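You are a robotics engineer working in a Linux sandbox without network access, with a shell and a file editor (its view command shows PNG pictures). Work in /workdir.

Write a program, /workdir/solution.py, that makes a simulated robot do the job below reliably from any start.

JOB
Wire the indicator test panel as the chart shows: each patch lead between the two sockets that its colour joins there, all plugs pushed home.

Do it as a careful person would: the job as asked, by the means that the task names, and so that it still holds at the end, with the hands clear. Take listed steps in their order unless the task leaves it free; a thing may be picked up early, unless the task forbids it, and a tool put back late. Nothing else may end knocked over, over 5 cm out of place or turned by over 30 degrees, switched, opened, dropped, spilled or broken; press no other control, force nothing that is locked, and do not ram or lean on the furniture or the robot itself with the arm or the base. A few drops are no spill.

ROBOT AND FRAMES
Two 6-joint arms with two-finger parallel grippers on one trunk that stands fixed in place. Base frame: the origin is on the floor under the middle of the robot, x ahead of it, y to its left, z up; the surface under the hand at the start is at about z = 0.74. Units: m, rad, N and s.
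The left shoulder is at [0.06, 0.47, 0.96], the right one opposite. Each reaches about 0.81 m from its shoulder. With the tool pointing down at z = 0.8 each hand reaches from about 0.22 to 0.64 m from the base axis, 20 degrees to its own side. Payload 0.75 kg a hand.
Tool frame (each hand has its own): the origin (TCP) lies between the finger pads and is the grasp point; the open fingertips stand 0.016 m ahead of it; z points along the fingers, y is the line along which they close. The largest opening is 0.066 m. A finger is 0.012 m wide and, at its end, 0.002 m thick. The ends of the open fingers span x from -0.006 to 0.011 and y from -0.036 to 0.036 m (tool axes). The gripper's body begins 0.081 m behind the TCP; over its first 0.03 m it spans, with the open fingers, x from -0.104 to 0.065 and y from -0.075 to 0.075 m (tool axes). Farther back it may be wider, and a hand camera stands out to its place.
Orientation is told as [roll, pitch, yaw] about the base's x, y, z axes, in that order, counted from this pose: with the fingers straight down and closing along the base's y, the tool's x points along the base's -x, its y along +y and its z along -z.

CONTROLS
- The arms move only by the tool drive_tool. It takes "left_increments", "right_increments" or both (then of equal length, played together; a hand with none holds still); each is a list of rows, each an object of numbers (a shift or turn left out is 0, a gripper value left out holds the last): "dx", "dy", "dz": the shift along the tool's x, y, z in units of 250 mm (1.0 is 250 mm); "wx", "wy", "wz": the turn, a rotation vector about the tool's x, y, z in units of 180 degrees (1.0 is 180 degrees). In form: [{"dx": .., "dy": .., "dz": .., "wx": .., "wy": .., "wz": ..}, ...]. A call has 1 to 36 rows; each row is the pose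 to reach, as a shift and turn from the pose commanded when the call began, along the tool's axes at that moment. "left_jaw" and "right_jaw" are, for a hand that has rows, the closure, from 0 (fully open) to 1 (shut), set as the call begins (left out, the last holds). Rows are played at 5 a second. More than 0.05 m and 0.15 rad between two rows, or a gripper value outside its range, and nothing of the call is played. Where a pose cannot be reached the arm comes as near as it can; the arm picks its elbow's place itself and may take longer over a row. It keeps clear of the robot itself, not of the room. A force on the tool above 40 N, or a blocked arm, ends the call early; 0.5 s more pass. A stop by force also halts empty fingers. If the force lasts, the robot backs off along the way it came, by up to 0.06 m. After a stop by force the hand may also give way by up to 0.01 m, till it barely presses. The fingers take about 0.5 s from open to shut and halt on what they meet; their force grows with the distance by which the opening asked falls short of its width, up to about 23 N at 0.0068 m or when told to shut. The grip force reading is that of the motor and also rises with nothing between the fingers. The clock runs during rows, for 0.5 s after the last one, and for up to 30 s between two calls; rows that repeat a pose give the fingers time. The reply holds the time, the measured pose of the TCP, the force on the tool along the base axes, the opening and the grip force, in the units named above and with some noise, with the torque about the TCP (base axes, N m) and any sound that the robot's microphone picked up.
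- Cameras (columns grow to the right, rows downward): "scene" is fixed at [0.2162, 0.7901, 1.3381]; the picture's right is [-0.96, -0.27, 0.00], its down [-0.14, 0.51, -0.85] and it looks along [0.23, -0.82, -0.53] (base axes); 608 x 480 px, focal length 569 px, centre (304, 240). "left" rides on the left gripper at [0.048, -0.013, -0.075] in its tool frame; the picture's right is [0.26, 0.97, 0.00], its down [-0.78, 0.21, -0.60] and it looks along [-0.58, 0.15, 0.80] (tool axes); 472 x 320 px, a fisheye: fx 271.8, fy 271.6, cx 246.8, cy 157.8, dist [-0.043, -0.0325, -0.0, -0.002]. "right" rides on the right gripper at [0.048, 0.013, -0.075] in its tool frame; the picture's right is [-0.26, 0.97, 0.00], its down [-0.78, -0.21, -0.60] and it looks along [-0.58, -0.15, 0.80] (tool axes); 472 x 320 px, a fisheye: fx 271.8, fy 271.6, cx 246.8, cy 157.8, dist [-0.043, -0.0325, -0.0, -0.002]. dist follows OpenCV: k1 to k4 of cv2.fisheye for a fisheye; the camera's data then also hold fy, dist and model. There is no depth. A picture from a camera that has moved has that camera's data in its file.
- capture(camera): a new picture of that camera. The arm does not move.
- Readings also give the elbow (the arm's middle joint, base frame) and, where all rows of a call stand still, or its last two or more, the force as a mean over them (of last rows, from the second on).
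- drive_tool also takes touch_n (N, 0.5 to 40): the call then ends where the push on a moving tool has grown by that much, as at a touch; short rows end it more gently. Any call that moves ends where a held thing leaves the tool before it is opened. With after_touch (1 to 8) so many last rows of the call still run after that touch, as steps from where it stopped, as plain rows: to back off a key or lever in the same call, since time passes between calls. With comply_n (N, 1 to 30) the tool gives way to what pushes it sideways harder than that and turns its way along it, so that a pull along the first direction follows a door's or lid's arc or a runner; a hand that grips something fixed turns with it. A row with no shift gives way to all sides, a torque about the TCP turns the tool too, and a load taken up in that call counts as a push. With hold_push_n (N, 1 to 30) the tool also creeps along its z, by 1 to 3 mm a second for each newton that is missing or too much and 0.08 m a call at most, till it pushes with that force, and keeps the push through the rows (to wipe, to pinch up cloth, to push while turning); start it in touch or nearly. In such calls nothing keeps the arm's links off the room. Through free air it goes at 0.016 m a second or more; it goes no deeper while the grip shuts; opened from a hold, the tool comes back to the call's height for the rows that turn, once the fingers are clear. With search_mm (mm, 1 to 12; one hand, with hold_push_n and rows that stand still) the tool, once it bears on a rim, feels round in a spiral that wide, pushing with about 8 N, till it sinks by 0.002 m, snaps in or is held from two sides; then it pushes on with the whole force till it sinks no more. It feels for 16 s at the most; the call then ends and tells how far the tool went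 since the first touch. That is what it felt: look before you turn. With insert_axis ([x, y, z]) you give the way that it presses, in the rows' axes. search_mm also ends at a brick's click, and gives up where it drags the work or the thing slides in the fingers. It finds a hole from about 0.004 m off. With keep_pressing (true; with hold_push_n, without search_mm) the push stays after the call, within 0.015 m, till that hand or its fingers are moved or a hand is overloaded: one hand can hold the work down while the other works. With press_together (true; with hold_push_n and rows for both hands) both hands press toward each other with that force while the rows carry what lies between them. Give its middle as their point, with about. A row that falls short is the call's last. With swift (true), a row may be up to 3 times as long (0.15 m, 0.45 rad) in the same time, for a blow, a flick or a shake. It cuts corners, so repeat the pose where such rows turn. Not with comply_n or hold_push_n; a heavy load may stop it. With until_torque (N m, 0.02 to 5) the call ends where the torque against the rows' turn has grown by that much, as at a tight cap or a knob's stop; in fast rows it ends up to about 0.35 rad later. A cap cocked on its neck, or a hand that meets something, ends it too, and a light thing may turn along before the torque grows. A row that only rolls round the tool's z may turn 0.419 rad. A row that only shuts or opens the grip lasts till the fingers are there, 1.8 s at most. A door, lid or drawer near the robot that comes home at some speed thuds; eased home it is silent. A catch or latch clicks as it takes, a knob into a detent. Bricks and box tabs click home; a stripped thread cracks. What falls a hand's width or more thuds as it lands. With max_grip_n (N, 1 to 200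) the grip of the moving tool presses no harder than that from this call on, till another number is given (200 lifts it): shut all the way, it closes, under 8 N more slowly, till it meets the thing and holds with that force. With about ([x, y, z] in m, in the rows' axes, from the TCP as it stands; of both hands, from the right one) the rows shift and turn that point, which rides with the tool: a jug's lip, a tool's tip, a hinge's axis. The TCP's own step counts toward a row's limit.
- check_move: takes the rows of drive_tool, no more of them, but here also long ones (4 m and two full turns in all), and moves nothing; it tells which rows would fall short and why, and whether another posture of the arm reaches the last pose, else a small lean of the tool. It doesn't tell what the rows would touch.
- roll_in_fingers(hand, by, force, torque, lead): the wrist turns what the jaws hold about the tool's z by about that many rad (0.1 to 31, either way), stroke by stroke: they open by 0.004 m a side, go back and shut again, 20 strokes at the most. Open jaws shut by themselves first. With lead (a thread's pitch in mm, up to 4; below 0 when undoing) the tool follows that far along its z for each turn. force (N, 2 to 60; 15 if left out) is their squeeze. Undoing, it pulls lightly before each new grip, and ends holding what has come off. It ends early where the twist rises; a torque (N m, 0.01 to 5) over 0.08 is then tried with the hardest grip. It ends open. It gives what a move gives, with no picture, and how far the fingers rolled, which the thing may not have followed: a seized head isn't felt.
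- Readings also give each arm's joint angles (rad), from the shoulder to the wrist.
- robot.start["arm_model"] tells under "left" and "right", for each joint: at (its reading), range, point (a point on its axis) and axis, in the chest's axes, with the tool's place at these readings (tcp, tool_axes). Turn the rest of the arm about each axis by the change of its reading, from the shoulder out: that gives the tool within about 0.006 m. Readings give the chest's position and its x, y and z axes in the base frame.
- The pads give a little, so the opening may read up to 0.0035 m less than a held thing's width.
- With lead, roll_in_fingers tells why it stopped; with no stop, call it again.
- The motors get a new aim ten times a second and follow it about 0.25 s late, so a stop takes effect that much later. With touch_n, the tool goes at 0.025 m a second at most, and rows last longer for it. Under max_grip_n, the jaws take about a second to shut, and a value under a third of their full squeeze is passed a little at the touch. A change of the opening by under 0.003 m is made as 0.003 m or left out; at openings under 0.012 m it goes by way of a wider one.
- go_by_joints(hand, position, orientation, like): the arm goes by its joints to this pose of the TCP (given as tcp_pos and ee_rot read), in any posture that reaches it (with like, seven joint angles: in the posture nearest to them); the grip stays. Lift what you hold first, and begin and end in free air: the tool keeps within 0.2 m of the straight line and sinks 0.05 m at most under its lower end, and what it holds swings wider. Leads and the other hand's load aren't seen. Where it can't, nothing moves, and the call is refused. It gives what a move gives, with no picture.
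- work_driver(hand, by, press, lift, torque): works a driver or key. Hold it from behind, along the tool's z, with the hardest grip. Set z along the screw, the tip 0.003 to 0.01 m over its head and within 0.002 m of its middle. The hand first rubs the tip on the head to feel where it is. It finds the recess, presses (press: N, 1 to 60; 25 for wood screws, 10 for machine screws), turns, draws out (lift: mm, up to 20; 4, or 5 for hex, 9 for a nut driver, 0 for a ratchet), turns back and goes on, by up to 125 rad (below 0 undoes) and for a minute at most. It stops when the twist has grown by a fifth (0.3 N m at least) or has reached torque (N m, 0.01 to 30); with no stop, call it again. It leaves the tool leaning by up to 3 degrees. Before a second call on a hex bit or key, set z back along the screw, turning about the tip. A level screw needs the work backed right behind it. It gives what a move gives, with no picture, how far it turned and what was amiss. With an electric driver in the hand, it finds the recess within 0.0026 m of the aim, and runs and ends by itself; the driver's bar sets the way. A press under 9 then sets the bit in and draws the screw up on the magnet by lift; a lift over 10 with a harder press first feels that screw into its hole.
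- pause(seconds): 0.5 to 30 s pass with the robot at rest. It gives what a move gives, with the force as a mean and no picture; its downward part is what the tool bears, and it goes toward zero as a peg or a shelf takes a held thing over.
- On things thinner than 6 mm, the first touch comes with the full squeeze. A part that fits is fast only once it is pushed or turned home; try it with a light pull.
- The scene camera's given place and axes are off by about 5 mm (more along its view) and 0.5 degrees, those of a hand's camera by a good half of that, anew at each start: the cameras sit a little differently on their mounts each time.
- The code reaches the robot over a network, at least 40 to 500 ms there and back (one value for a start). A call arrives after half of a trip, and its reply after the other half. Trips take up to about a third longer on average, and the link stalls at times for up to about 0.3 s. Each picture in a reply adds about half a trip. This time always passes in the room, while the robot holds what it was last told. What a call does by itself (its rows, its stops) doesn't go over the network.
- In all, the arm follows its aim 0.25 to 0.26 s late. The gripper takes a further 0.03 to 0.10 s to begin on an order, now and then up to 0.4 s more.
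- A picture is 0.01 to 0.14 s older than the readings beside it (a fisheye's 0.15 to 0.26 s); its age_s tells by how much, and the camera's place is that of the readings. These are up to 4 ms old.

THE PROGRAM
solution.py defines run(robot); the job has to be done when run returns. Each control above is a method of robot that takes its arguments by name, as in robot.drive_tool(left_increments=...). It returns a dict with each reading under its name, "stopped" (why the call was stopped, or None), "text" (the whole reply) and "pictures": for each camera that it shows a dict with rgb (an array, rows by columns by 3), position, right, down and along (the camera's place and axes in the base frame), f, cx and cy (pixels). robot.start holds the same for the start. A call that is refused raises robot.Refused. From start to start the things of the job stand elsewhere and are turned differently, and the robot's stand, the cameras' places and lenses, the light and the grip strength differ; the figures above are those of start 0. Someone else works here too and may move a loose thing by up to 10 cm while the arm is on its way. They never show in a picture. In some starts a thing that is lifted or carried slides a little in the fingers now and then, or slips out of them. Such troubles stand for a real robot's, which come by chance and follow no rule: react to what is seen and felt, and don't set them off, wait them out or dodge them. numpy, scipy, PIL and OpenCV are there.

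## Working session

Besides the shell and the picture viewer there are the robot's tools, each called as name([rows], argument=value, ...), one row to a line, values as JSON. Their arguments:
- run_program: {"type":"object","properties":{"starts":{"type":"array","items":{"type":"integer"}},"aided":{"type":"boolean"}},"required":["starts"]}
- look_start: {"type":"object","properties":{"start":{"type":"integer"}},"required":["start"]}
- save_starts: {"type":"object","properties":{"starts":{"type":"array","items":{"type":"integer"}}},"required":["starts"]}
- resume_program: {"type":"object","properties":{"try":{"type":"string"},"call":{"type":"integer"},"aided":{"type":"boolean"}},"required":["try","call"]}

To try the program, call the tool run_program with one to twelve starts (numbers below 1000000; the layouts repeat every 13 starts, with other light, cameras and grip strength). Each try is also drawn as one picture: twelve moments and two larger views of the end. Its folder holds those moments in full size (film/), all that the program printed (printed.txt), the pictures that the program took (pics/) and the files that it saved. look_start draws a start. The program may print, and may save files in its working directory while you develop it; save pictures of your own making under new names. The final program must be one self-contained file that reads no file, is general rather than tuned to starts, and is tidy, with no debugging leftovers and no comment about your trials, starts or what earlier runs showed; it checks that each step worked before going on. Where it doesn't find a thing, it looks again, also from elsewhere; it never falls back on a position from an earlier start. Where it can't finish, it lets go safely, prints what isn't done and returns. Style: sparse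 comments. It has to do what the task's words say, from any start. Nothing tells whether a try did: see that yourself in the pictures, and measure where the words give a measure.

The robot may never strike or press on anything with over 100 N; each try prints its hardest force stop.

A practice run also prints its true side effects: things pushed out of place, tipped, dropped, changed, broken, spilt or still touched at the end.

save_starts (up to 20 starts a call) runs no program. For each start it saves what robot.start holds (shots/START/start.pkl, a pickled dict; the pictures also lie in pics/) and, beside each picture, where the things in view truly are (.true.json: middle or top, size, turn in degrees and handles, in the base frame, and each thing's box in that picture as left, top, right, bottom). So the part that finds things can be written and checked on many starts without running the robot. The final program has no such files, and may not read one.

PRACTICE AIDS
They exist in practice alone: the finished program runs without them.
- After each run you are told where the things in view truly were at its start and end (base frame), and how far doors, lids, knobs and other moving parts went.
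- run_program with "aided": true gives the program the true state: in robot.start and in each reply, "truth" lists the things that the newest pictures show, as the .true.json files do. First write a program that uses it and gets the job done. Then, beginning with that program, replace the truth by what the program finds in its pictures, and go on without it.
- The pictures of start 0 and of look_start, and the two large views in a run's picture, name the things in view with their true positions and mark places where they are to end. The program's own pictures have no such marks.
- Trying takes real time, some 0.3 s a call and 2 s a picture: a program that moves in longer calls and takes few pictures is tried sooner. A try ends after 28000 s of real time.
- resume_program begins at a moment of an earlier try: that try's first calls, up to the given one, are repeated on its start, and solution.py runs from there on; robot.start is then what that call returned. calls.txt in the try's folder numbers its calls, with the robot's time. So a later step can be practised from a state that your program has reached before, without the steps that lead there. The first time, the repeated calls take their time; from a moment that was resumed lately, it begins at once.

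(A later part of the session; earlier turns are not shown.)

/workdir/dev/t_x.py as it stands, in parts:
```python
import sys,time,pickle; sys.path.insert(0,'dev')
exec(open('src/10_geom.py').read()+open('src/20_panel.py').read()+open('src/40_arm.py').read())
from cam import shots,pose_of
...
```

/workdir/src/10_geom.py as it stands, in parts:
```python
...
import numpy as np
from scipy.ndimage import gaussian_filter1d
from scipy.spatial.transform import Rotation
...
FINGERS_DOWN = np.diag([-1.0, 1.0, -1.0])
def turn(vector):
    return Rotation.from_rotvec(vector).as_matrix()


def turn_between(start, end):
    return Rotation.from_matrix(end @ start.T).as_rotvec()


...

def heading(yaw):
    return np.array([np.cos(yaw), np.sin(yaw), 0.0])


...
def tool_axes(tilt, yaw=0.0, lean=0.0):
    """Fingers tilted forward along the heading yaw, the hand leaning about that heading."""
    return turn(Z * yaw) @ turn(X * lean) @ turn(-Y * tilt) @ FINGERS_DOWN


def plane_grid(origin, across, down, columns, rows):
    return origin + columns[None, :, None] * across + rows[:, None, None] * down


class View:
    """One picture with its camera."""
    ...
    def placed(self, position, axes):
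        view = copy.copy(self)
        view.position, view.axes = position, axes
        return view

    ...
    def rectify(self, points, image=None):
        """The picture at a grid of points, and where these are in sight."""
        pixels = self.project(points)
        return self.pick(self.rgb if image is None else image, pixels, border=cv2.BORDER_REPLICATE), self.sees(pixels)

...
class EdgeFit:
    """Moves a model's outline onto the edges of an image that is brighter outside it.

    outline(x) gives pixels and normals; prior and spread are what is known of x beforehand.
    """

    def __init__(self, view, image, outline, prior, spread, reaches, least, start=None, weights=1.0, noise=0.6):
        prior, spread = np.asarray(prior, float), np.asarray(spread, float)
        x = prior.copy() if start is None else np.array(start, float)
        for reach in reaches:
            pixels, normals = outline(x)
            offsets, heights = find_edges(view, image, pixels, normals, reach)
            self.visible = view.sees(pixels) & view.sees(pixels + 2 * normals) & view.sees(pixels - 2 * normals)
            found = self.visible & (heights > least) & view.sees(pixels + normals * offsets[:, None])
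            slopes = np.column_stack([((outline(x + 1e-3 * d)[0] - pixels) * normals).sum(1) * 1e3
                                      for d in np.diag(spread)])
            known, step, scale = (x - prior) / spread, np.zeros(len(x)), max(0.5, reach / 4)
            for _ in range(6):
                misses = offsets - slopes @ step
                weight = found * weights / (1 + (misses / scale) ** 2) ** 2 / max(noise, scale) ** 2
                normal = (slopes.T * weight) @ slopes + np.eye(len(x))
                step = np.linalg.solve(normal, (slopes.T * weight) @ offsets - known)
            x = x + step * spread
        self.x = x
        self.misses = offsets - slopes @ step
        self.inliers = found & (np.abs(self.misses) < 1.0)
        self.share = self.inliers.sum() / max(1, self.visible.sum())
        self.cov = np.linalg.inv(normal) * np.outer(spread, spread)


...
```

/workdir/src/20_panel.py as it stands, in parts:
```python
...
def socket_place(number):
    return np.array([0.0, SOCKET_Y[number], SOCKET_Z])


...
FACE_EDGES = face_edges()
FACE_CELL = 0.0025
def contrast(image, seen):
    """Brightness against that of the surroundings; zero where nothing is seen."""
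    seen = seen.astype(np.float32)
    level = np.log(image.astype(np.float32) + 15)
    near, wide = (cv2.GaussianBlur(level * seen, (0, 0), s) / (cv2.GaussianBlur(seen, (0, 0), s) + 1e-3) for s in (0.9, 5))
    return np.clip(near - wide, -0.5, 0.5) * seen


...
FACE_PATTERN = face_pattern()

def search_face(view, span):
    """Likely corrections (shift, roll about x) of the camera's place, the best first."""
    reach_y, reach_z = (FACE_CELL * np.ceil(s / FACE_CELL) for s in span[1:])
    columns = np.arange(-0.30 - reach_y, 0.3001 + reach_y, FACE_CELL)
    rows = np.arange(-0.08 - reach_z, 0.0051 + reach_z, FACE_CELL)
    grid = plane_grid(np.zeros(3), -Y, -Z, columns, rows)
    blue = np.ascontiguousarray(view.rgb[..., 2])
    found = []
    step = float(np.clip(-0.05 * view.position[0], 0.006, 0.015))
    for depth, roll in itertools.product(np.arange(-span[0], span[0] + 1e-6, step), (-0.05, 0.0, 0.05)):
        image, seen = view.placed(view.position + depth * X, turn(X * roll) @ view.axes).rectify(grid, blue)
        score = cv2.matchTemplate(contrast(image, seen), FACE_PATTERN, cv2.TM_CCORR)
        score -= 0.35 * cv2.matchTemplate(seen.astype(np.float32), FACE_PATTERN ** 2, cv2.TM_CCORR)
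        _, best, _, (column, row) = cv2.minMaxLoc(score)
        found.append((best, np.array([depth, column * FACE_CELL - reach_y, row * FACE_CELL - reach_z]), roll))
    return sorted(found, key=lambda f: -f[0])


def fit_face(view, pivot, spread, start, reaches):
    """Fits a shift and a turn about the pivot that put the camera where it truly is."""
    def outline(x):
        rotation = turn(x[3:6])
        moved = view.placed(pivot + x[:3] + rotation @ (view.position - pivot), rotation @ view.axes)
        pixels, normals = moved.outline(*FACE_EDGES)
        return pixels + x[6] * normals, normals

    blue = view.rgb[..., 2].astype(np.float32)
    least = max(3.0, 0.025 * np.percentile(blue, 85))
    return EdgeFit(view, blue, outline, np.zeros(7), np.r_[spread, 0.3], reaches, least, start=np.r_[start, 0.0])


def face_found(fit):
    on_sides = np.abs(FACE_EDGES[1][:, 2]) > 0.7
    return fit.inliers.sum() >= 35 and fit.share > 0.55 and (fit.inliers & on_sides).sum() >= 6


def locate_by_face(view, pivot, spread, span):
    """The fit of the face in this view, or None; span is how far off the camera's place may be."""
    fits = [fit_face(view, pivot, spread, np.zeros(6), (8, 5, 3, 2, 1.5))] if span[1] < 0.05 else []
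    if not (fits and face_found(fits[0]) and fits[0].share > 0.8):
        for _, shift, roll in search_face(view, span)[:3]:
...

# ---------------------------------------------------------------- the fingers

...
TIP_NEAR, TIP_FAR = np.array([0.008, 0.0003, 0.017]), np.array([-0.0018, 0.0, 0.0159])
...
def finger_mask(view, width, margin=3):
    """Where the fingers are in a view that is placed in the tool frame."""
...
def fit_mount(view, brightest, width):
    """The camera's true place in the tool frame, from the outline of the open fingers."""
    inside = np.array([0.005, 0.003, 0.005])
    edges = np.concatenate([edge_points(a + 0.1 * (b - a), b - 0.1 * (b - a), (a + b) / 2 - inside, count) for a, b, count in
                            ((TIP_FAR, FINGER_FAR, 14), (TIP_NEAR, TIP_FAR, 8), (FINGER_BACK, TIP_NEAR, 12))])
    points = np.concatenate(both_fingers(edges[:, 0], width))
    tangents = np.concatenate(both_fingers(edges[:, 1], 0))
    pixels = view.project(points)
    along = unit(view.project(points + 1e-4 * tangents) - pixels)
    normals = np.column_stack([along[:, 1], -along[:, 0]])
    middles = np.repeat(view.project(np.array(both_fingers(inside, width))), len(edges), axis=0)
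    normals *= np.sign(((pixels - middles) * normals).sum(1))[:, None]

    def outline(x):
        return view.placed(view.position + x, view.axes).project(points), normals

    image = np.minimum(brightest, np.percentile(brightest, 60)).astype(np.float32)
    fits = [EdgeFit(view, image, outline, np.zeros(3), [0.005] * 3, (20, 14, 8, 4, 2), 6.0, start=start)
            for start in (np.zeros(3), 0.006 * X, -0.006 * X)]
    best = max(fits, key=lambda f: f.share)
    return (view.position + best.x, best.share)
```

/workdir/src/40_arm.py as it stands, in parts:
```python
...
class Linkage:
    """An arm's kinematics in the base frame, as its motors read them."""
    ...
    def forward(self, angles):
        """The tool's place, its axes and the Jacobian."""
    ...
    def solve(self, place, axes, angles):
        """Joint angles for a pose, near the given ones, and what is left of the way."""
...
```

View /workdir/view/m.png

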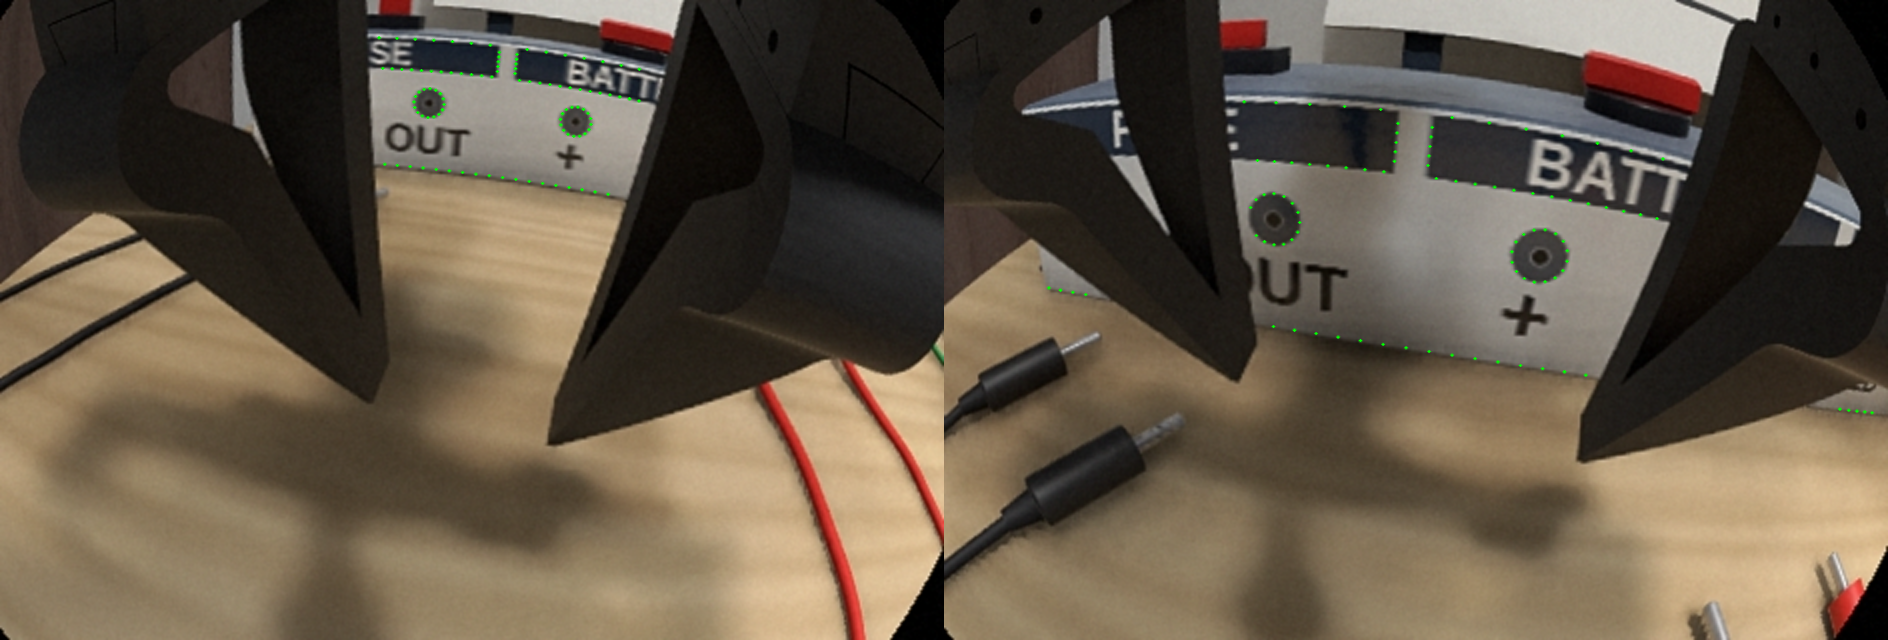

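```bash
cd /workdir; python3 - <<'EOF'
s=open('src/10_geom.py').read()
s=s.replace("outline(x) gives pixels and normals; prior and spread are what is known of x beforehand.","outline(x) gives pixels and normals; prior and cov are what is known of x beforehand.")
s=s.replace("""    def __init__(self, view, image, outline, prior, spread, reaches, least, start=None, weights=1.0, noise=0.6):
        prior, spread = np.asarray(prior, float), np.asarray(spread, float)
""","""    def __init__(self, view, image, outline, prior, cov, reaches, least, start=None, weights=1.0, noise=0.6):
        prior, spread = np.asarray(prior, float), np.linalg.cholesky(cov)
""")
s=s.replace("""for d in np.diag(spread)])
            known, step, scale = (x - prior) / spread,""","""for d in spread.T])
            known, step, scale = np.linalg.solve(spread, x - prior),""")
s=s.replace("x = x + step * spread","x = x + spread @ step").replace("self.cov = np.linalg.inv(normal) * np.outer(spread, spread)","self.cov = spread @ np.linalg.inv(normal) @ spread.T\n        self.surprise = np.linalg.norm(known + step)")
s=s.replace("from scipy.ndimage","from scipy.linalg import block_diag\nfrom scipy.ndimage")
s=s.replace("def heading(yaw):","def variances(*spreads):\n    return np.diag(np.hstack(spreads) ** 2)\n\n\ndef heading(yaw):")
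open('src/10_geom.py','w').write(s)
s=open('src/20_panel.py').read()
a=s.index('def search_face'); b=s.index('# ---------------------------------------------------------------- the fingers')
s=s[:a]+'''def search_face(view, span):
    """Likely corrections (shift, turn) of the camera's pose, the best first. span: x, y, z and yaw."""
    reach_y, reach_z = (FACE_CELL * np.ceil(s / FACE_CELL) for s in span[1:3])
    columns = np.arange(-0.30 - reach_y, 0.3001 + reach_y, FACE_CELL)
    rows = np.arange(-0.08 - reach_z, 0.0051 + reach_z, FACE_CELL)
    grid = plane_grid(np.zeros(3), -Y, -Z, columns, rows)
    blue = np.ascontiguousarray(view.rgb[..., 2])

    def around(reach, step):
        return step * np.arange(-int(reach / step), int(reach / step) + 1)

    found = []
    step = float(np.clip(-0.05 * view.position[0], 0.006, 0.015))
    for depth, roll, yaw in itertools.product(around(span[0], step), (-0.04, 0.0, 0.04), around(span[3], 0.05)):
        rotation = np.array([roll, 0.0, yaw])
        image, seen = view.placed(view.position + depth * X, turn(rotation) @ view.axes).rectify(grid, blue)
        score = cv2.matchTemplate(contrast(image, seen), FACE_PATTERN, cv2.TM_CCORR)
        score -= 0.35 * cv2.matchTemplate(seen.astype(np.float32), FACE_PATTERN ** 2, cv2.TM_CCORR)
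        _, best, _, (column, row) = cv2.minMaxLoc(score)
        found.append((best, np.array([depth, column * FACE_CELL - reach_y, row * FACE_CELL - reach_z]), rotation))
    return sorted(found, key=lambda f: -f[0])


def fit_face(view, pivot, cov, start, reaches):
    """Fits a shift and a turn about the pivot that put the camera where it truly is."""
    def outline(x):
        rotation = turn(x[3:6])
        moved = view.placed(pivot + x[:3] + rotation @ (view.position - pivot), rotation @ view.axes)
        pixels, normals = moved.outline(*FACE_EDGES)
        return pixels + x[6] * normals, normals

    blue = view.rgb[..., 2].astype(np.float32)
    least = max(3.0, 0.025 * np.percentile(blue, 85))
    return EdgeFit(view, blue, outline, np.zeros(7), block_diag(cov, 0.15 ** 2), reaches, least, start=np.r_[start, 0.0])


def face_found(fit):
    on_sides = np.abs(FACE_EDGES[1][:, 2]) > 0.7
    return fit.inliers.sum() >= 18 and fit.share > 0.55 and (fit.inliers & on_sides).sum() >= 4


def locate_by_face(view, pivot, cov, span):
    """The fit of the face in this view, or None; span is how far off the camera's pose may be."""
    fits = [fit_face(view, pivot, cov, np.zeros(6), (7, 4, 2, 1.5))] if span[1] < 0.04 else []
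    if not (fits and face_found(fits[0]) and fits[0].share > 0.8):
        for _, shift, rotation in search_face(view, span)[:3]:
            start = np.r_[shift + (np.eye(3) - turn(rotation)) @ (view.position - pivot), rotation]
            fits.append(fit_face(view, pivot, cov, start, (6, 4, 3, 2, 1.5)))
    return max(filter(face_found, fits), key=lambda f: f.inliers.sum(), default=None)


'''+s[b:]
s=s.replace("np.zeros(3), [0.005] * 3, (20","np.zeros(3), variances([0.005] * 3), (20")
open('src/20_panel.py','w').write(s)
EOF
cat >> src/40_arm.py <<'EOF'

class Friction:
    """How far each joint stays behind its command: a band whose middle and half width are learnt."""

    def __init__(self):
        self.band = np.column_stack([np.zeros(6), [0.0025, 0.016, 0.008, 0.005, 0.004, 0.004]])
        self.cov = np.array([variances(0.006, 0.2 * half + 0.0005) for half in self.band[:, 1]])

    def lag(self, directions):
        return self.band[:, 0] - directions * self.band[:, 1]

    def loosen(self, amount):
        self.cov[:, 0, 0] += amount ** 2
        self.cov[:, 1, 1] += (0.3 * amount) ** 2

    def learn(self, directions, lags):
        for joint in np.flatnonzero(directions):
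            row = np.array([1.0, -directions[joint]])
            gain = self.cov[joint] @ row / (row @ self.cov[joint] @ row + 0.001 ** 2)
            self.band[joint] += gain * (lags[joint] - row @ self.band[joint])
            self.cov[joint] -= np.outer(gain, row @ self.cov[joint])
        self.band[:, 1] = np.clip(self.band[:, 1], 0.001, [0.006, 0.026, 0.014, 0.009, 0.009, 0.009])


class Hand:
    """One arm with its gripper and camera. Poses given and returned are true ones, in the panel's frame."""

    OPENING = 0.066

    def __init__(self, robot, name):
        self.robot, self.name = robot, name
        self.side = 1 if name == "left" else -1
        self.linkage = Linkage(robot.start["arm_model"][name], np.array(robot.start["chest position"]))
        self.angles = self.linkage.home
        self.read(robot.start)
        place, axes = self.linkage.forward(self.angles)[:2]
        self.command = (place, axes)
        view = View(robot.start["pictures"][name])
        self.given_mount = (axes.T @ (view.position - place), axes.T @ view.axes)
        self.mount = self.given_mount
        self.friction = Friction()
        self.origin, self.to_panel = np.zeros(3), np.eye(3)
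        # Errors of the readings: shift of the base (3), joint offsets (6), sag under gravity (6), the rest (6).
        self.errors = np.zeros(21)
        self.errors_cov = variances([0.015] * 3, [0.03, 0.02, 0.03, 0.06, 0.06, 0.06], [1e-4, 0.05, 0.05, 0.1, 0.15, 0.02],
                                    self.REST)
        self.seen_at = self.pose()

    REST = np.array([0.002, 0.002, 0.002, 0.008, 0.008, 0.008])

    def read(self, reply):
        self.width = reply[self.name + "_width"]
        self.force = np.array(reply[self.name + "_wrist_force"])
        axes = Rotation.from_euler("xyz", reply[self.name + "_ee_rot"]).as_matrix() @ FINGERS_DOWN
        guess = np.array(reply[self.name + "_joint angles"])[self.linkage.joints]
        self.angles = self.linkage.solve(np.array(reply[self.name + "_tcp_pos"]), axes, guess)[0]

    def _levers(self, angles):
        _, axes, jacobian = self.linkage.forward(angles)
        return -(jacobian[:3].T + np.cross(jacobian[3:].T, -0.12 * axes[:, 2]))[:, 2]

    def _bend(self, angles):
        return self.errors[3:9] + self.errors[9:15] * self._levers(angles)

    def pose(self):
        place, axes, _ = self.linkage.forward(self.angles + self._bend(self.angles))
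        return (self.to_panel @ (place - self.origin) + self.errors[:3] + self.errors[15:18],
                turn(self.errors[18:]) @ self.to_panel @ axes)

    def angles_for(self, place, axes, near):
        """The readings at which the tool truly has this pose, and what is left of the way."""
        place = self.to_panel.T @ (place - self.errors[:3] - self.errors[15:18]) + self.origin
        bent, miss = self.linkage.solve(place, self.to_panel.T @ turn(-self.errors[18:]) @ axes, near + self._bend(near))
        return bent - self._bend(bent - self._bend(bent)), miss

    def ease(self, place, axes):
        """How far the arm stays from its limits at this pose, in rad; negative where it is out of reach."""
        angles, miss = self.angles_for(place, axes, self.linkage.home)
        if miss > 1e-4:
            return -1.0 - miss
        room = np.minimum(angles - self.linkage.limits[:, 0], self.linkage.limits[:, 1] - angles)
        return min(room.min(), angles[4] - 0.1)

    def snap(self):
        """A picture placed in the tool frame."""
        view = View(self.robot.capture(camera=self.name)["pictures"][self.name])
        axes = view.axes @ self.given_mount[1].T
        self.angles = self.linkage.solve(view.position - axes @ self.given_mount[0], axes, self.angles)[0]
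        return view.placed(*self.mount)

    def in_room(self, view):
        place, axes = self.pose()
        return view.placed(place + axes @ self.mount[0], axes @ self.mount[1])

    def locate(self, view):
        """Learns the arm's errors from the panel's face in the view; tells whether it was found."""
        place, axes = self.pose()
        way = np.linalg.norm(place - self.seen_at[0]) + 0.2 * np.linalg.norm(turn_between(self.seen_at[1], axes))
        kept = np.r_[np.ones(15), np.full(6, np.exp(-0.04 - way / 0.25))]
        self.errors = self.errors * kept
        self.errors_cov = self.errors_cov * np.outer(kept, kept) + np.diag(np.r_[np.zeros(15), self.REST ** 2] * (1 - kept ** 2))
        jacobian = np.kron(np.eye(2), self.to_panel) @ self.linkage.forward(self.angles + self._bend(self.angles))[2]
        effect = np.hstack([np.eye(6)[:, :3], jacobian, jacobian * self._levers(self.angles), np.eye(6)])
        self.cov = effect @ self.errors_cov @ effect.T
        spread = np.sqrt(np.diag(self.cov))
        span = np.clip(3 * (spread[:3] + 0.25 * spread[3:].max()), 0.012, 0.06)
        fit = locate_by_face(self.in_room(view), self.pose()[0], self.cov, np.r_[span, min(0.16, 3 * spread[5])])
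        found = fit is not None and fit.surprise < 7
        if found:
            gain = self.errors_cov @ effect.T @ np.linalg.inv(self.cov)
            self.errors = self.errors + gain @ fit.x[:6]
            self.errors_cov = self.errors_cov - gain @ (self.cov - fit.cov[:6, :6]) @ gain.T
            self.cov = fit.cov[:6, :6]
        self.seen_at, self.face_fit = self.pose(), fit
        return found

    def look(self):
        """A picture placed in the panel's frame, with the fingers masked."""
        view = self.snap()
        view.clear[finger_mask(view, self.width)] = 0
        self.located = self.locate(view)
        return self.in_room(view)

    def drive(self, commands, width=None, **options):
        """Plays commanded poses of the base frame."""
        place, axes = self.command
        rows = [dict(zip(("dx", "dy", "dz", "wx", "wy", "wz"),
                         np.r_[axes.T @ (p - place) / 0.25, axes.T @ turn_between(axes, a) / np.pi].tolist()))
                for p, a in commands]
        options[self.name + "_increments"] = rows
        if width is not None:
            options[self.name + "_jaw"] = float(np.clip(1 - width / self.OPENING, 0, 1))
        reply = self.robot.drive_tool(**options)
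        self.read(reply)
        self.command = commands[-1]
        if reply["stopped"] or "hold_push_n" in options:
            self.command = self.linkage.forward(self.angles - self.friction.lag(0))[:2]
            self.friction.loosen(0.01)
        return reply

    def move(self, *poses, step=0.03, width=None, free=True, **options):
        """Goes through the poses on straight lines, leading each joint by its friction."""
        place, axes = self.pose()
        path = [self.angles]
        for goal, goal_axes in poses:
            rotation = turn_between(axes, goal_axes)
            count = int(np.ceil(max(np.linalg.norm(goal - place) / step, np.linalg.norm(rotation) / 0.1, 1)))
            for share in np.arange(1, count + 1) / count:
                path.append(self.angles_for(place + share * (goal - place), turn(share * rotation) @ axes, path[-1])[0])
            place, axes = goal, goal_axes
        stuck_at, directions, commands = path[0], np.zeros(6), []
        for angles in path[1:]:
            moves = np.abs(angles - stuck_at) > 0.0008
            directions = np.where(moves, np.sign(angles - stuck_at), directions)
            stuck_at = np.where(moves, angles, stuck_at)
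            commands.append(self.linkage.forward(angles - self.friction.lag(directions))[:2])
        first = self.linkage.forward(path[0] - self.friction.lag(np.sign(path[1] - path[0]) * (np.abs(path[1] - path[0]) > 0.0008)))[:2]
        commands = [first] + commands
        for start in range(0, len(commands), 36):
            reply = self.drive(commands[start:start + 36], width, **options)
            if reply["stopped"]:
                return reply
        if free:
            self.friction.loosen(0.001 + 0.01 * np.abs(path[-1] - path[0]).max())
            lags = self.angles - self.linkage.solve(*self.command, self.angles)[0]
            went = (self.angles - path[0]) * directions > 0.0008
            outside = (lags - self.friction.lag(directions)) * directions < 0
            self.friction.learn(directions * (went | outside | (len(path) > 4)), lags)
        return reply

    def settle(self, place, axes, within=0.0007, tries=4, **options):
        for _ in range(tries):
            if np.linalg.norm(self.pose()[0] - place) < within:
                break
            self.move((place, axes), **options)
        return np.linalg.norm(self.pose()[0] - place)

EOF
cat > dev/hook.py <<'EOF'


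# ======== development hook
import pickle, traceback
np.set_printoptions(precision=1, suppress=True, linewidth=200)
class Rec:
    def __init__(s, robot):
        s.r = robot; s.start = robot.start; s.Refused = robot.Refused; s.log = [('start', {}, robot.start)]; s.truth = robot.start.get('truth')
    def __getattr__(s, name):
        def f(**kw):
            r = getattr(s.r, name)(**kw); s.log.append((name, kw, r))
            if r.get('truth') is not None: s.truth = r['truth']
            if r.get('stopped'): plog('STOPPED', r['stopped'])
            extra = [l for l in r.get('text', '').split('\n') if not l.startswith(('time', 'left', 'right', 'chest', 'taken', 'stopped'))]
            if extra: plog('TEXT', extra)
            return r
        return f
REC = None
def plog(*a):
    with open('dbg.txt', 'a') as f: print('[%d]' % (len(REC.log) - 1), *[round(float(x), 4) if isinstance(x, (float, np.floating)) else x for x in a], file=f)
_run = run
def run(robot):
    global REC
    REC = Rec(robot)
    try:
        _run(REC)
    except Exception:
        plog(traceback.format_exc()); print('CRASH', traceback.format_exc()[-600:])
    finally:
        pickle.dump(REC.log, open('log.pkl', 'wb'))
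EOF
cat > dev/e4.py <<'EOF'
D = np.radians
def setup(robot):
    hands = [Hand(robot, n) for n in ('left', 'right')]
    for h in hands:
        h.move((np.array([0.30, 0.36 * h.side, 1.0]), tool_axes(D(15))))
    v = View(robot.capture(camera='scene')['pictures']['scene']); org = np.array([0.55, 0.0, 0.74]); v = v.placed(v.position - org, v.axes)
    f = locate_by_face(v, np.zeros(3), variances(0.1, 0.2, 0.01, 0.005, 0.005, 0.1), (0.09, 0.2, 0.02, 0))
    org = org - f.x[:3]; org[2] = 0.74; plog('origin', org * 1000, np.degrees(f.x[3:6]))
    for h in hands:
        h.origin = org; h.seen_at = h.pose()
    return hands, org
def calib(h):
    vs = []
    for p, t in (([-0.25, 0.15, 0.22], 5), ([-0.2, 0.08, 0.16], -15)):
        h.move((np.array(p) * [1, h.side, 1], tool_axes(D(t)))); vs.append(h.snap())
    mp, sh = fit_mount(vs[0], np.max([v.rgb.mean(2) for v in vs], 0), h.width); plog('mount', (mp - h.mount[0]) * 1000, sh)
    h.mount = (mp, h.mount[1])
    for p, t in (([-0.22, 0.12, 0.16], 10), ([-0.12, 0.12, 0.07], 20)):
        go(h, np.array(p) * [1, h.side, 1], tool_axes(D(t))); look(h)
def go(h, p, R, **kw):
    r = h.move((p, R), **kw); P, A = h.pose(); plog('go', p * 1000, 'err', (P - p) * 1000, np.degrees(turn_between(R, A)), 'F', h.force, 'w', h.width, r[h.name + '_finger_force']); return r
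def settle(h, p, R):
    for _ in range(4):
        if np.linalg.norm(h.pose()[0] - p) < 0.0007: break
        go(h, p, R)
def look(h):
    P0, A0 = h.pose(); v = h.look(); P, A = h.pose(); f = h.face_fit
    plog('look', h.located, 'at', P * 1000, 'corr', (P - P0) * 1000, np.degrees(turn_between(A0, A)), 'sd', np.sqrt(np.diag(h.cov)) * 1000, f and (int(f.inliers.sum()), round(float(f.share), 2), round(float(f.surprise), 1)))
    VIEWS.append((len(REC.log) - 1, h.name, v, P, A, h.width, REC.truth)); pickle.dump(VIEWS, open('views.pkl', 'wb')) if False else None
    return v
VIEWS = []
def dump():
    pickle.dump([(i, n, dict(v.__dict__), P, A, w, t) for i, n, v, P, A, w, t in VIEWS], open('views.pkl', 'wb'))
def run(robot):
  try:
    hands, org = setup(robot); h = hands[0]; calib(h)
    org = np.array([0.552, 0.052, 0.74])
    for colour, idx, sock, tilt in (('black', 0, 3, 20), ('red', 0, 0, 12)):
        robot.capture(camera='scene')
        t = [t for t in robot.truth if t['name'] == colour + ' banana plug'][idx]; plog(t)
        c = np.array(t['centre']) - org; c[2] = 0.0065; yaw = D(t['yaw'] - 90); R = tool_axes(D(tilt), yaw)
        g = c - 0.008 * heading(yaw); tcp = g - R @ np.array([0.003, 0, 0.011]); tcp[2] = -(R @ TIP_NEAR)[2]
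        go(h, tcp + [0, 0, 0.06], R, width=0.034); look(h)
        go(h, tcp + [0, 0, 0.022], R); settle(h, tcp + [0, 0, 0.022], R); look(h)
        go(h, tcp, R, step=0.005); look(h)
        go(h, tcp - [0, 0, 0.003], R, step=0.005, free=False); look(h)
        r = h.drive([h.command] * 3, width=0); plog('grip', h.width, r['left_finger_force']); look(h)
        go(h, tcp + [0, 0, 0.04], R, step=0.01); look(h)
        R = tool_axes(D(tilt)); hold = np.array([0.003, 0, 0.011])
        for d in (0.07, 0.045):
            p = socket_place(sock) - d * X - R @ hold
            go(h, p, R, step=0.02); look(h); settle(h, p, R); look(h)
        robot.capture(camera='scene'); plog([t for t in robot.truth if t['name'] == colour + ' banana plug'])
        for d in (0.04, 0.036, 0.032, 0.028, 0.024, 0.02, 0.016, 0.012, 0.008):
            p = socket_place(sock) - d * X - R @ hold
            go(h, p, R, step=0.002, free=False); look(h); plog([(t['centre'], t['yaw'], t['tilt']) for t in robot.truth if t['name'] == colour + ' banana plug'])
        P, R = h.pose(); go(h, P, R, free=False); r = h.drive([h.command] * 3, width=0.03); look(h)
        go(h, P + [-0.02, 0, 0.06], R); look(h)
  finally:
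    dump()
EOF
cat src/10_geom.py src/20_panel.py src/40_arm.py dev/e4.py dev/hook.py > solution.py; python3 -c "import solution"
```

```text
(no output)
```

run_program(starts=[1], aided=true)

```text
start 1: the program ran to its end; ended at 142 s after 117 calls; force stops 0; side effects: none; picture: runs/005_start1/film.png
truly, at the start (base frame, m): red patch lead middle [0.313, 0.061, 0.742]; red banana plug middle [0.438, 0.111, 0.746], turned 101.0 degrees; red banana plug middle [0.447, 0.06, 0.746], turned 101.0 degrees; yellow patch lead middle [0.296, -0.15, 0.743]; yellow banana plug middle [0.41, -0.08, 0.746], turned 109.0 degrees; yellow banana plug middle [0.429, -0.128, 0.746], turned 111.0 degrees; black patch lead middle [0.372, 0.348, 0.742]; black banana plug middle [0.5, 0.305, 0.746], turned 60.0 degrees; black banana plug middle [0.474, 0.26, 0.746], turned 60.0 degrees; green patch lead middle [0.362, -0.095, 0.742]; green banana plug middle [0.479, -0.028, 0.746], turned 109.0 degrees; green banana plug middle [0.496, -0.077, 0.746], turned 109.0 degrees
truly, at the end (base frame, m): red patch lead middle [0.374, 0.215, 0.743]; red banana plug middle [0.519, 0.305, 0.747], turned 105.0 degrees; red banana plug middle [0.451, 0.058, 0.747], turned 42.0 degrees; yellow patch lead middle [0.296, -0.15, 0.743]; yellow banana plug middle [0.41, -0.08, 0.746], turned 109.0 degrees; yellow banana plug middle [0.429, -0.128, 0.746], turned 111.0 degrees; black patch lead middle [0.497, 0.346, 0.748]; black banana plug middle [0.522, 0.216, 0.749], turned -7.0 degrees; black banana plug middle [0.529, 0.242, 0.746], turned 49.0 degrees; green patch lead middle [0.362, -0.095, 0.742]; green banana plug middle [0.479, -0.028, 0.746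], turned 109.0 degrees; green banana plug middle [0.496, -0.077, 0.746], turned 109.0 degrees
```

```bash
cd /workdir && ls && ls runs && wc -l src/*.py dev/*.py && cat src/10_geom.py
```

```text
dev
pics
runs
shots
solution.py
src
start0
view
002_start0
003_start1
003_start10
003_start2
003_start4
003_start5
003_start9
004_start1
005_start1
  159 src/10_geom.py
  163 src/20_panel.py
  216 src/40_arm.py
   40 dev/cam.py
   25 dev/e1.py
   24 dev/e2.py
   22 dev/e3.py
   60 dev/e4.py
   38 dev/explib.py
   60 dev/fit_finger.py
   30 dev/hook.py
   26 dev/mont.py
   46 dev/t_bundle.py
   11 dev/t_col.py
   25 dev/t_joint.py
   22 dev/t_joint2.py
   31 dev/t_panel.py
   25 dev/t_steps.py
   18 dev/t_x.py
 1041 total
"""Wires the indicator test panel as its chart shows.

All work is done in the panel's frame: origin on the table under the middle of the socket face,
x into the panel, y to the left, z up. The printed face serves as a marker from which the hand
cameras learn where the hands truly are.
"""
import copy
import itertools

import cv2
import numpy as np
from scipy.linalg import block_diag
from scipy.ndimage import gaussian_filter1d
from scipy.spatial.transform import Rotation

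X, Y, Z = np.eye(3)
FINGERS_DOWN = np.diag([-1.0, 1.0, -1.0])


def turn(vector):
    return Rotation.from_rotvec(vector).as_matrix()


def turn_between(start, end):
    return Rotation.from_matrix(end @ start.T).as_rotvec()


def unit(v):
    v = np.asarray(v, float)
    return v / (np.linalg.norm(v, axis=-1, keepdims=True) + 1e-12)


def variances(*spreads):
    return np.diag(np.hstack(spreads) ** 2)


def heading(yaw):
    return np.array([np.cos(yaw), np.sin(yaw), 0.0])


def wrap(angle):
    return (angle + np.pi) % (2 * np.pi) - np.pi


def tool_axes(tilt, yaw=0.0, lean=0.0):
    """Fingers tilted forward along the heading yaw, the hand leaning about that heading."""
    return turn(Z * yaw) @ turn(X * lean) @ turn(-Y * tilt) @ FINGERS_DOWN


def plane_grid(origin, across, down, columns, rows):
    return origin + columns[None, :, None] * across + rows[:, None, None] * down


class View:
    """One picture with its camera."""

    def __init__(self, picture):
        self.rgb = np.ascontiguousarray(picture["rgb"], np.uint8)
        self.position = np.array(picture["position"], float)
        u, _, vt = np.linalg.svd(np.column_stack([picture[k] for k in ("right", "down", "along")]))
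        self.axes = u @ vt
        self.focal = np.array([picture["f"], picture.get("fy", picture["f"])], float)
        self.centre = np.array([picture["cx"], picture["cy"]], float)
        self.dist = np.array(picture["dist"], float) if picture.get("model") == "fisheye" else None
        self.clear = np.ones(self.rgb.shape[:2], np.uint8)
        if self.dist is not None:
            rows, columns = np.indices(self.clear.shape)
            radius = np.hypot(columns - self.centre[0], rows - self.centre[1])
            self.clear[radius > 0.9 * self.focal[0]] = 0

    def placed(self, position, axes):
        view = copy.copy(self)
        view.position, view.axes = position, axes
        return view

    def _stretch(self, angle):
        k, a2 = self.dist, angle * angle
        return 1 + a2 * (k[0] + a2 * (k[1] + a2 * (k[2] + a2 * k[3])))

    def project(self, points):
        v = (np.asarray(points) - self.position) @ self.axes
        if self.dist is None:
            return v[..., :2] / np.maximum(v[..., 2:], 1e-3) * self.focal + self.centre
        radius = np.hypot(v[..., 0], v[..., 1]) + 1e-12
        angle = np.minimum(np.arctan2(radius, v[..., 2]), 1.3)
        return v[..., :2] * (angle * self._stretch(angle) / radius)[..., None] * self.focal + self.centre

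    def pick(self, image, pixels, smooth=True, border=cv2.BORDER_CONSTANT):
        pixels = np.asarray(pixels, np.float32)
        grid = pixels if pixels.ndim == 3 else pixels.reshape(1, -1, 2)
        values = cv2.remap(image, grid, None, cv2.INTER_LINEAR if smooth else cv2.INTER_NEAREST, borderMode=border)
        return values.reshape(pixels.shape[:-1] + image.shape[2:])

    def sees(self, pixels):
        return self.pick(self.clear, pixels, smooth=False) > 0

    def rectify(self, points, image=None):
        """The picture at a grid of points, and where these are in sight."""
        pixels = self.project(points)
        return self.pick(self.rgb if image is None else image, pixels, border=cv2.BORDER_REPLICATE), self.sees(pixels)

    def outline(self, points, tangents, outwards):
        """Pixels of edge points, and the edge's normals there on the side of the outward directions."""
        pixels = self.project(points)
        along = unit(self.project(points + 1e-4 * tangents) - pixels)
        normals = np.column_stack([along[:, 1], -along[:, 0]])
        side = ((self.project(points + 1e-4 * outwards) - pixels) * normals).sum(1)
        return pixels, normals * np.sign(side)[:, None]


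def find_edges(view, image, pixels, normals, reach):
    """Offset and height of the best rise of the image along each normal."""
    steps = np.arange(-reach - 2, reach + 2.01, 0.5)
    profile = view.pick(image, pixels[:, None] + normals[:, None] * steps[:, None], border=cv2.BORDER_REPLICATE)
    slope = 2 * gaussian_filter1d(profile, 1.5, axis=1, order=1)
    nearness = 1 - 0.4 * (steps / (reach + 1)) ** 2
    best = np.argmax((slope * nearness)[:, 3:-3], axis=1) + 3
    a, b, c = (slope[np.arange(len(best)), best + k] for k in (-1, 0, 1))
    peaked = (b >= a - 0.02 * abs(b)) & (b >= c - 0.02 * abs(b))
    fraction = np.clip(0.5 * (a - c) / np.minimum(a - 2 * b + c, -1e-9), -1, 1)
    return steps[best] + 0.5 * fraction, np.where(peaked, b, 0.0)


class EdgeFit:
    """Moves a model's outline onto the edges of an image that is brighter outside it.

    outline(x) gives pixels and normals; prior and cov are what is known of x beforehand.
    """

    def __init__(self, view, image, outline, prior, cov, reaches, least, start=None, weights=1.0, noise=0.6):
        prior, spread = np.asarray(prior, float), np.linalg.cholesky(cov)
        x = prior.copy() if start is None else np.array(start, float)
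        for reach in reaches:
            pixels, normals = outline(x)
            offsets, heights = find_edges(view, image, pixels, normals, reach)
            self.visible = view.sees(pixels) & view.sees(pixels + 2 * normals) & view.sees(pixels - 2 * normals)
            found = self.visible & (heights > least) & view.sees(pixels + normals * offsets[:, None])
            slopes = np.column_stack([((outline(x + 1e-3 * d)[0] - pixels) * normals).sum(1) * 1e3
                                      for d in spread.T])
            known, step, scale = np.linalg.solve(spread, x - prior), np.zeros(len(x)), max(0.5, reach / 4)
            for _ in range(6):
                misses = offsets - slopes @ step
                weight = found * weights / (1 + (misses / scale) ** 2) ** 2 / max(noise, scale) ** 2
                normal = (slopes.T * weight) @ slopes + np.eye(len(x))
                step = np.linalg.solve(normal, (slopes.T * weight) @ offsets - known)
            x = x + spread @ step
        self.x = x
        self.misses = offsets - slopes @ step
        self.inliers = found & (np.abs(self.misses) < 1.0)
        self.share = self.inliers.sum() / max(1, self.visible.sum())
        self.cov = spread @ np.linalg.inv(normal) @ spread.T
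        self.surprise = np.linalg.norm(known + step)


def edge_points(start, end, outward, count):
    start, end = np.array(start, float), np.array(end, float)
    points = start + (end - start) * ((np.arange(count) + 0.5) / count)[:, None]
    return np.stack([points, np.tile(unit(end - start), (count, 1)), np.tile(outward, (count, 1))], axis=1)
```

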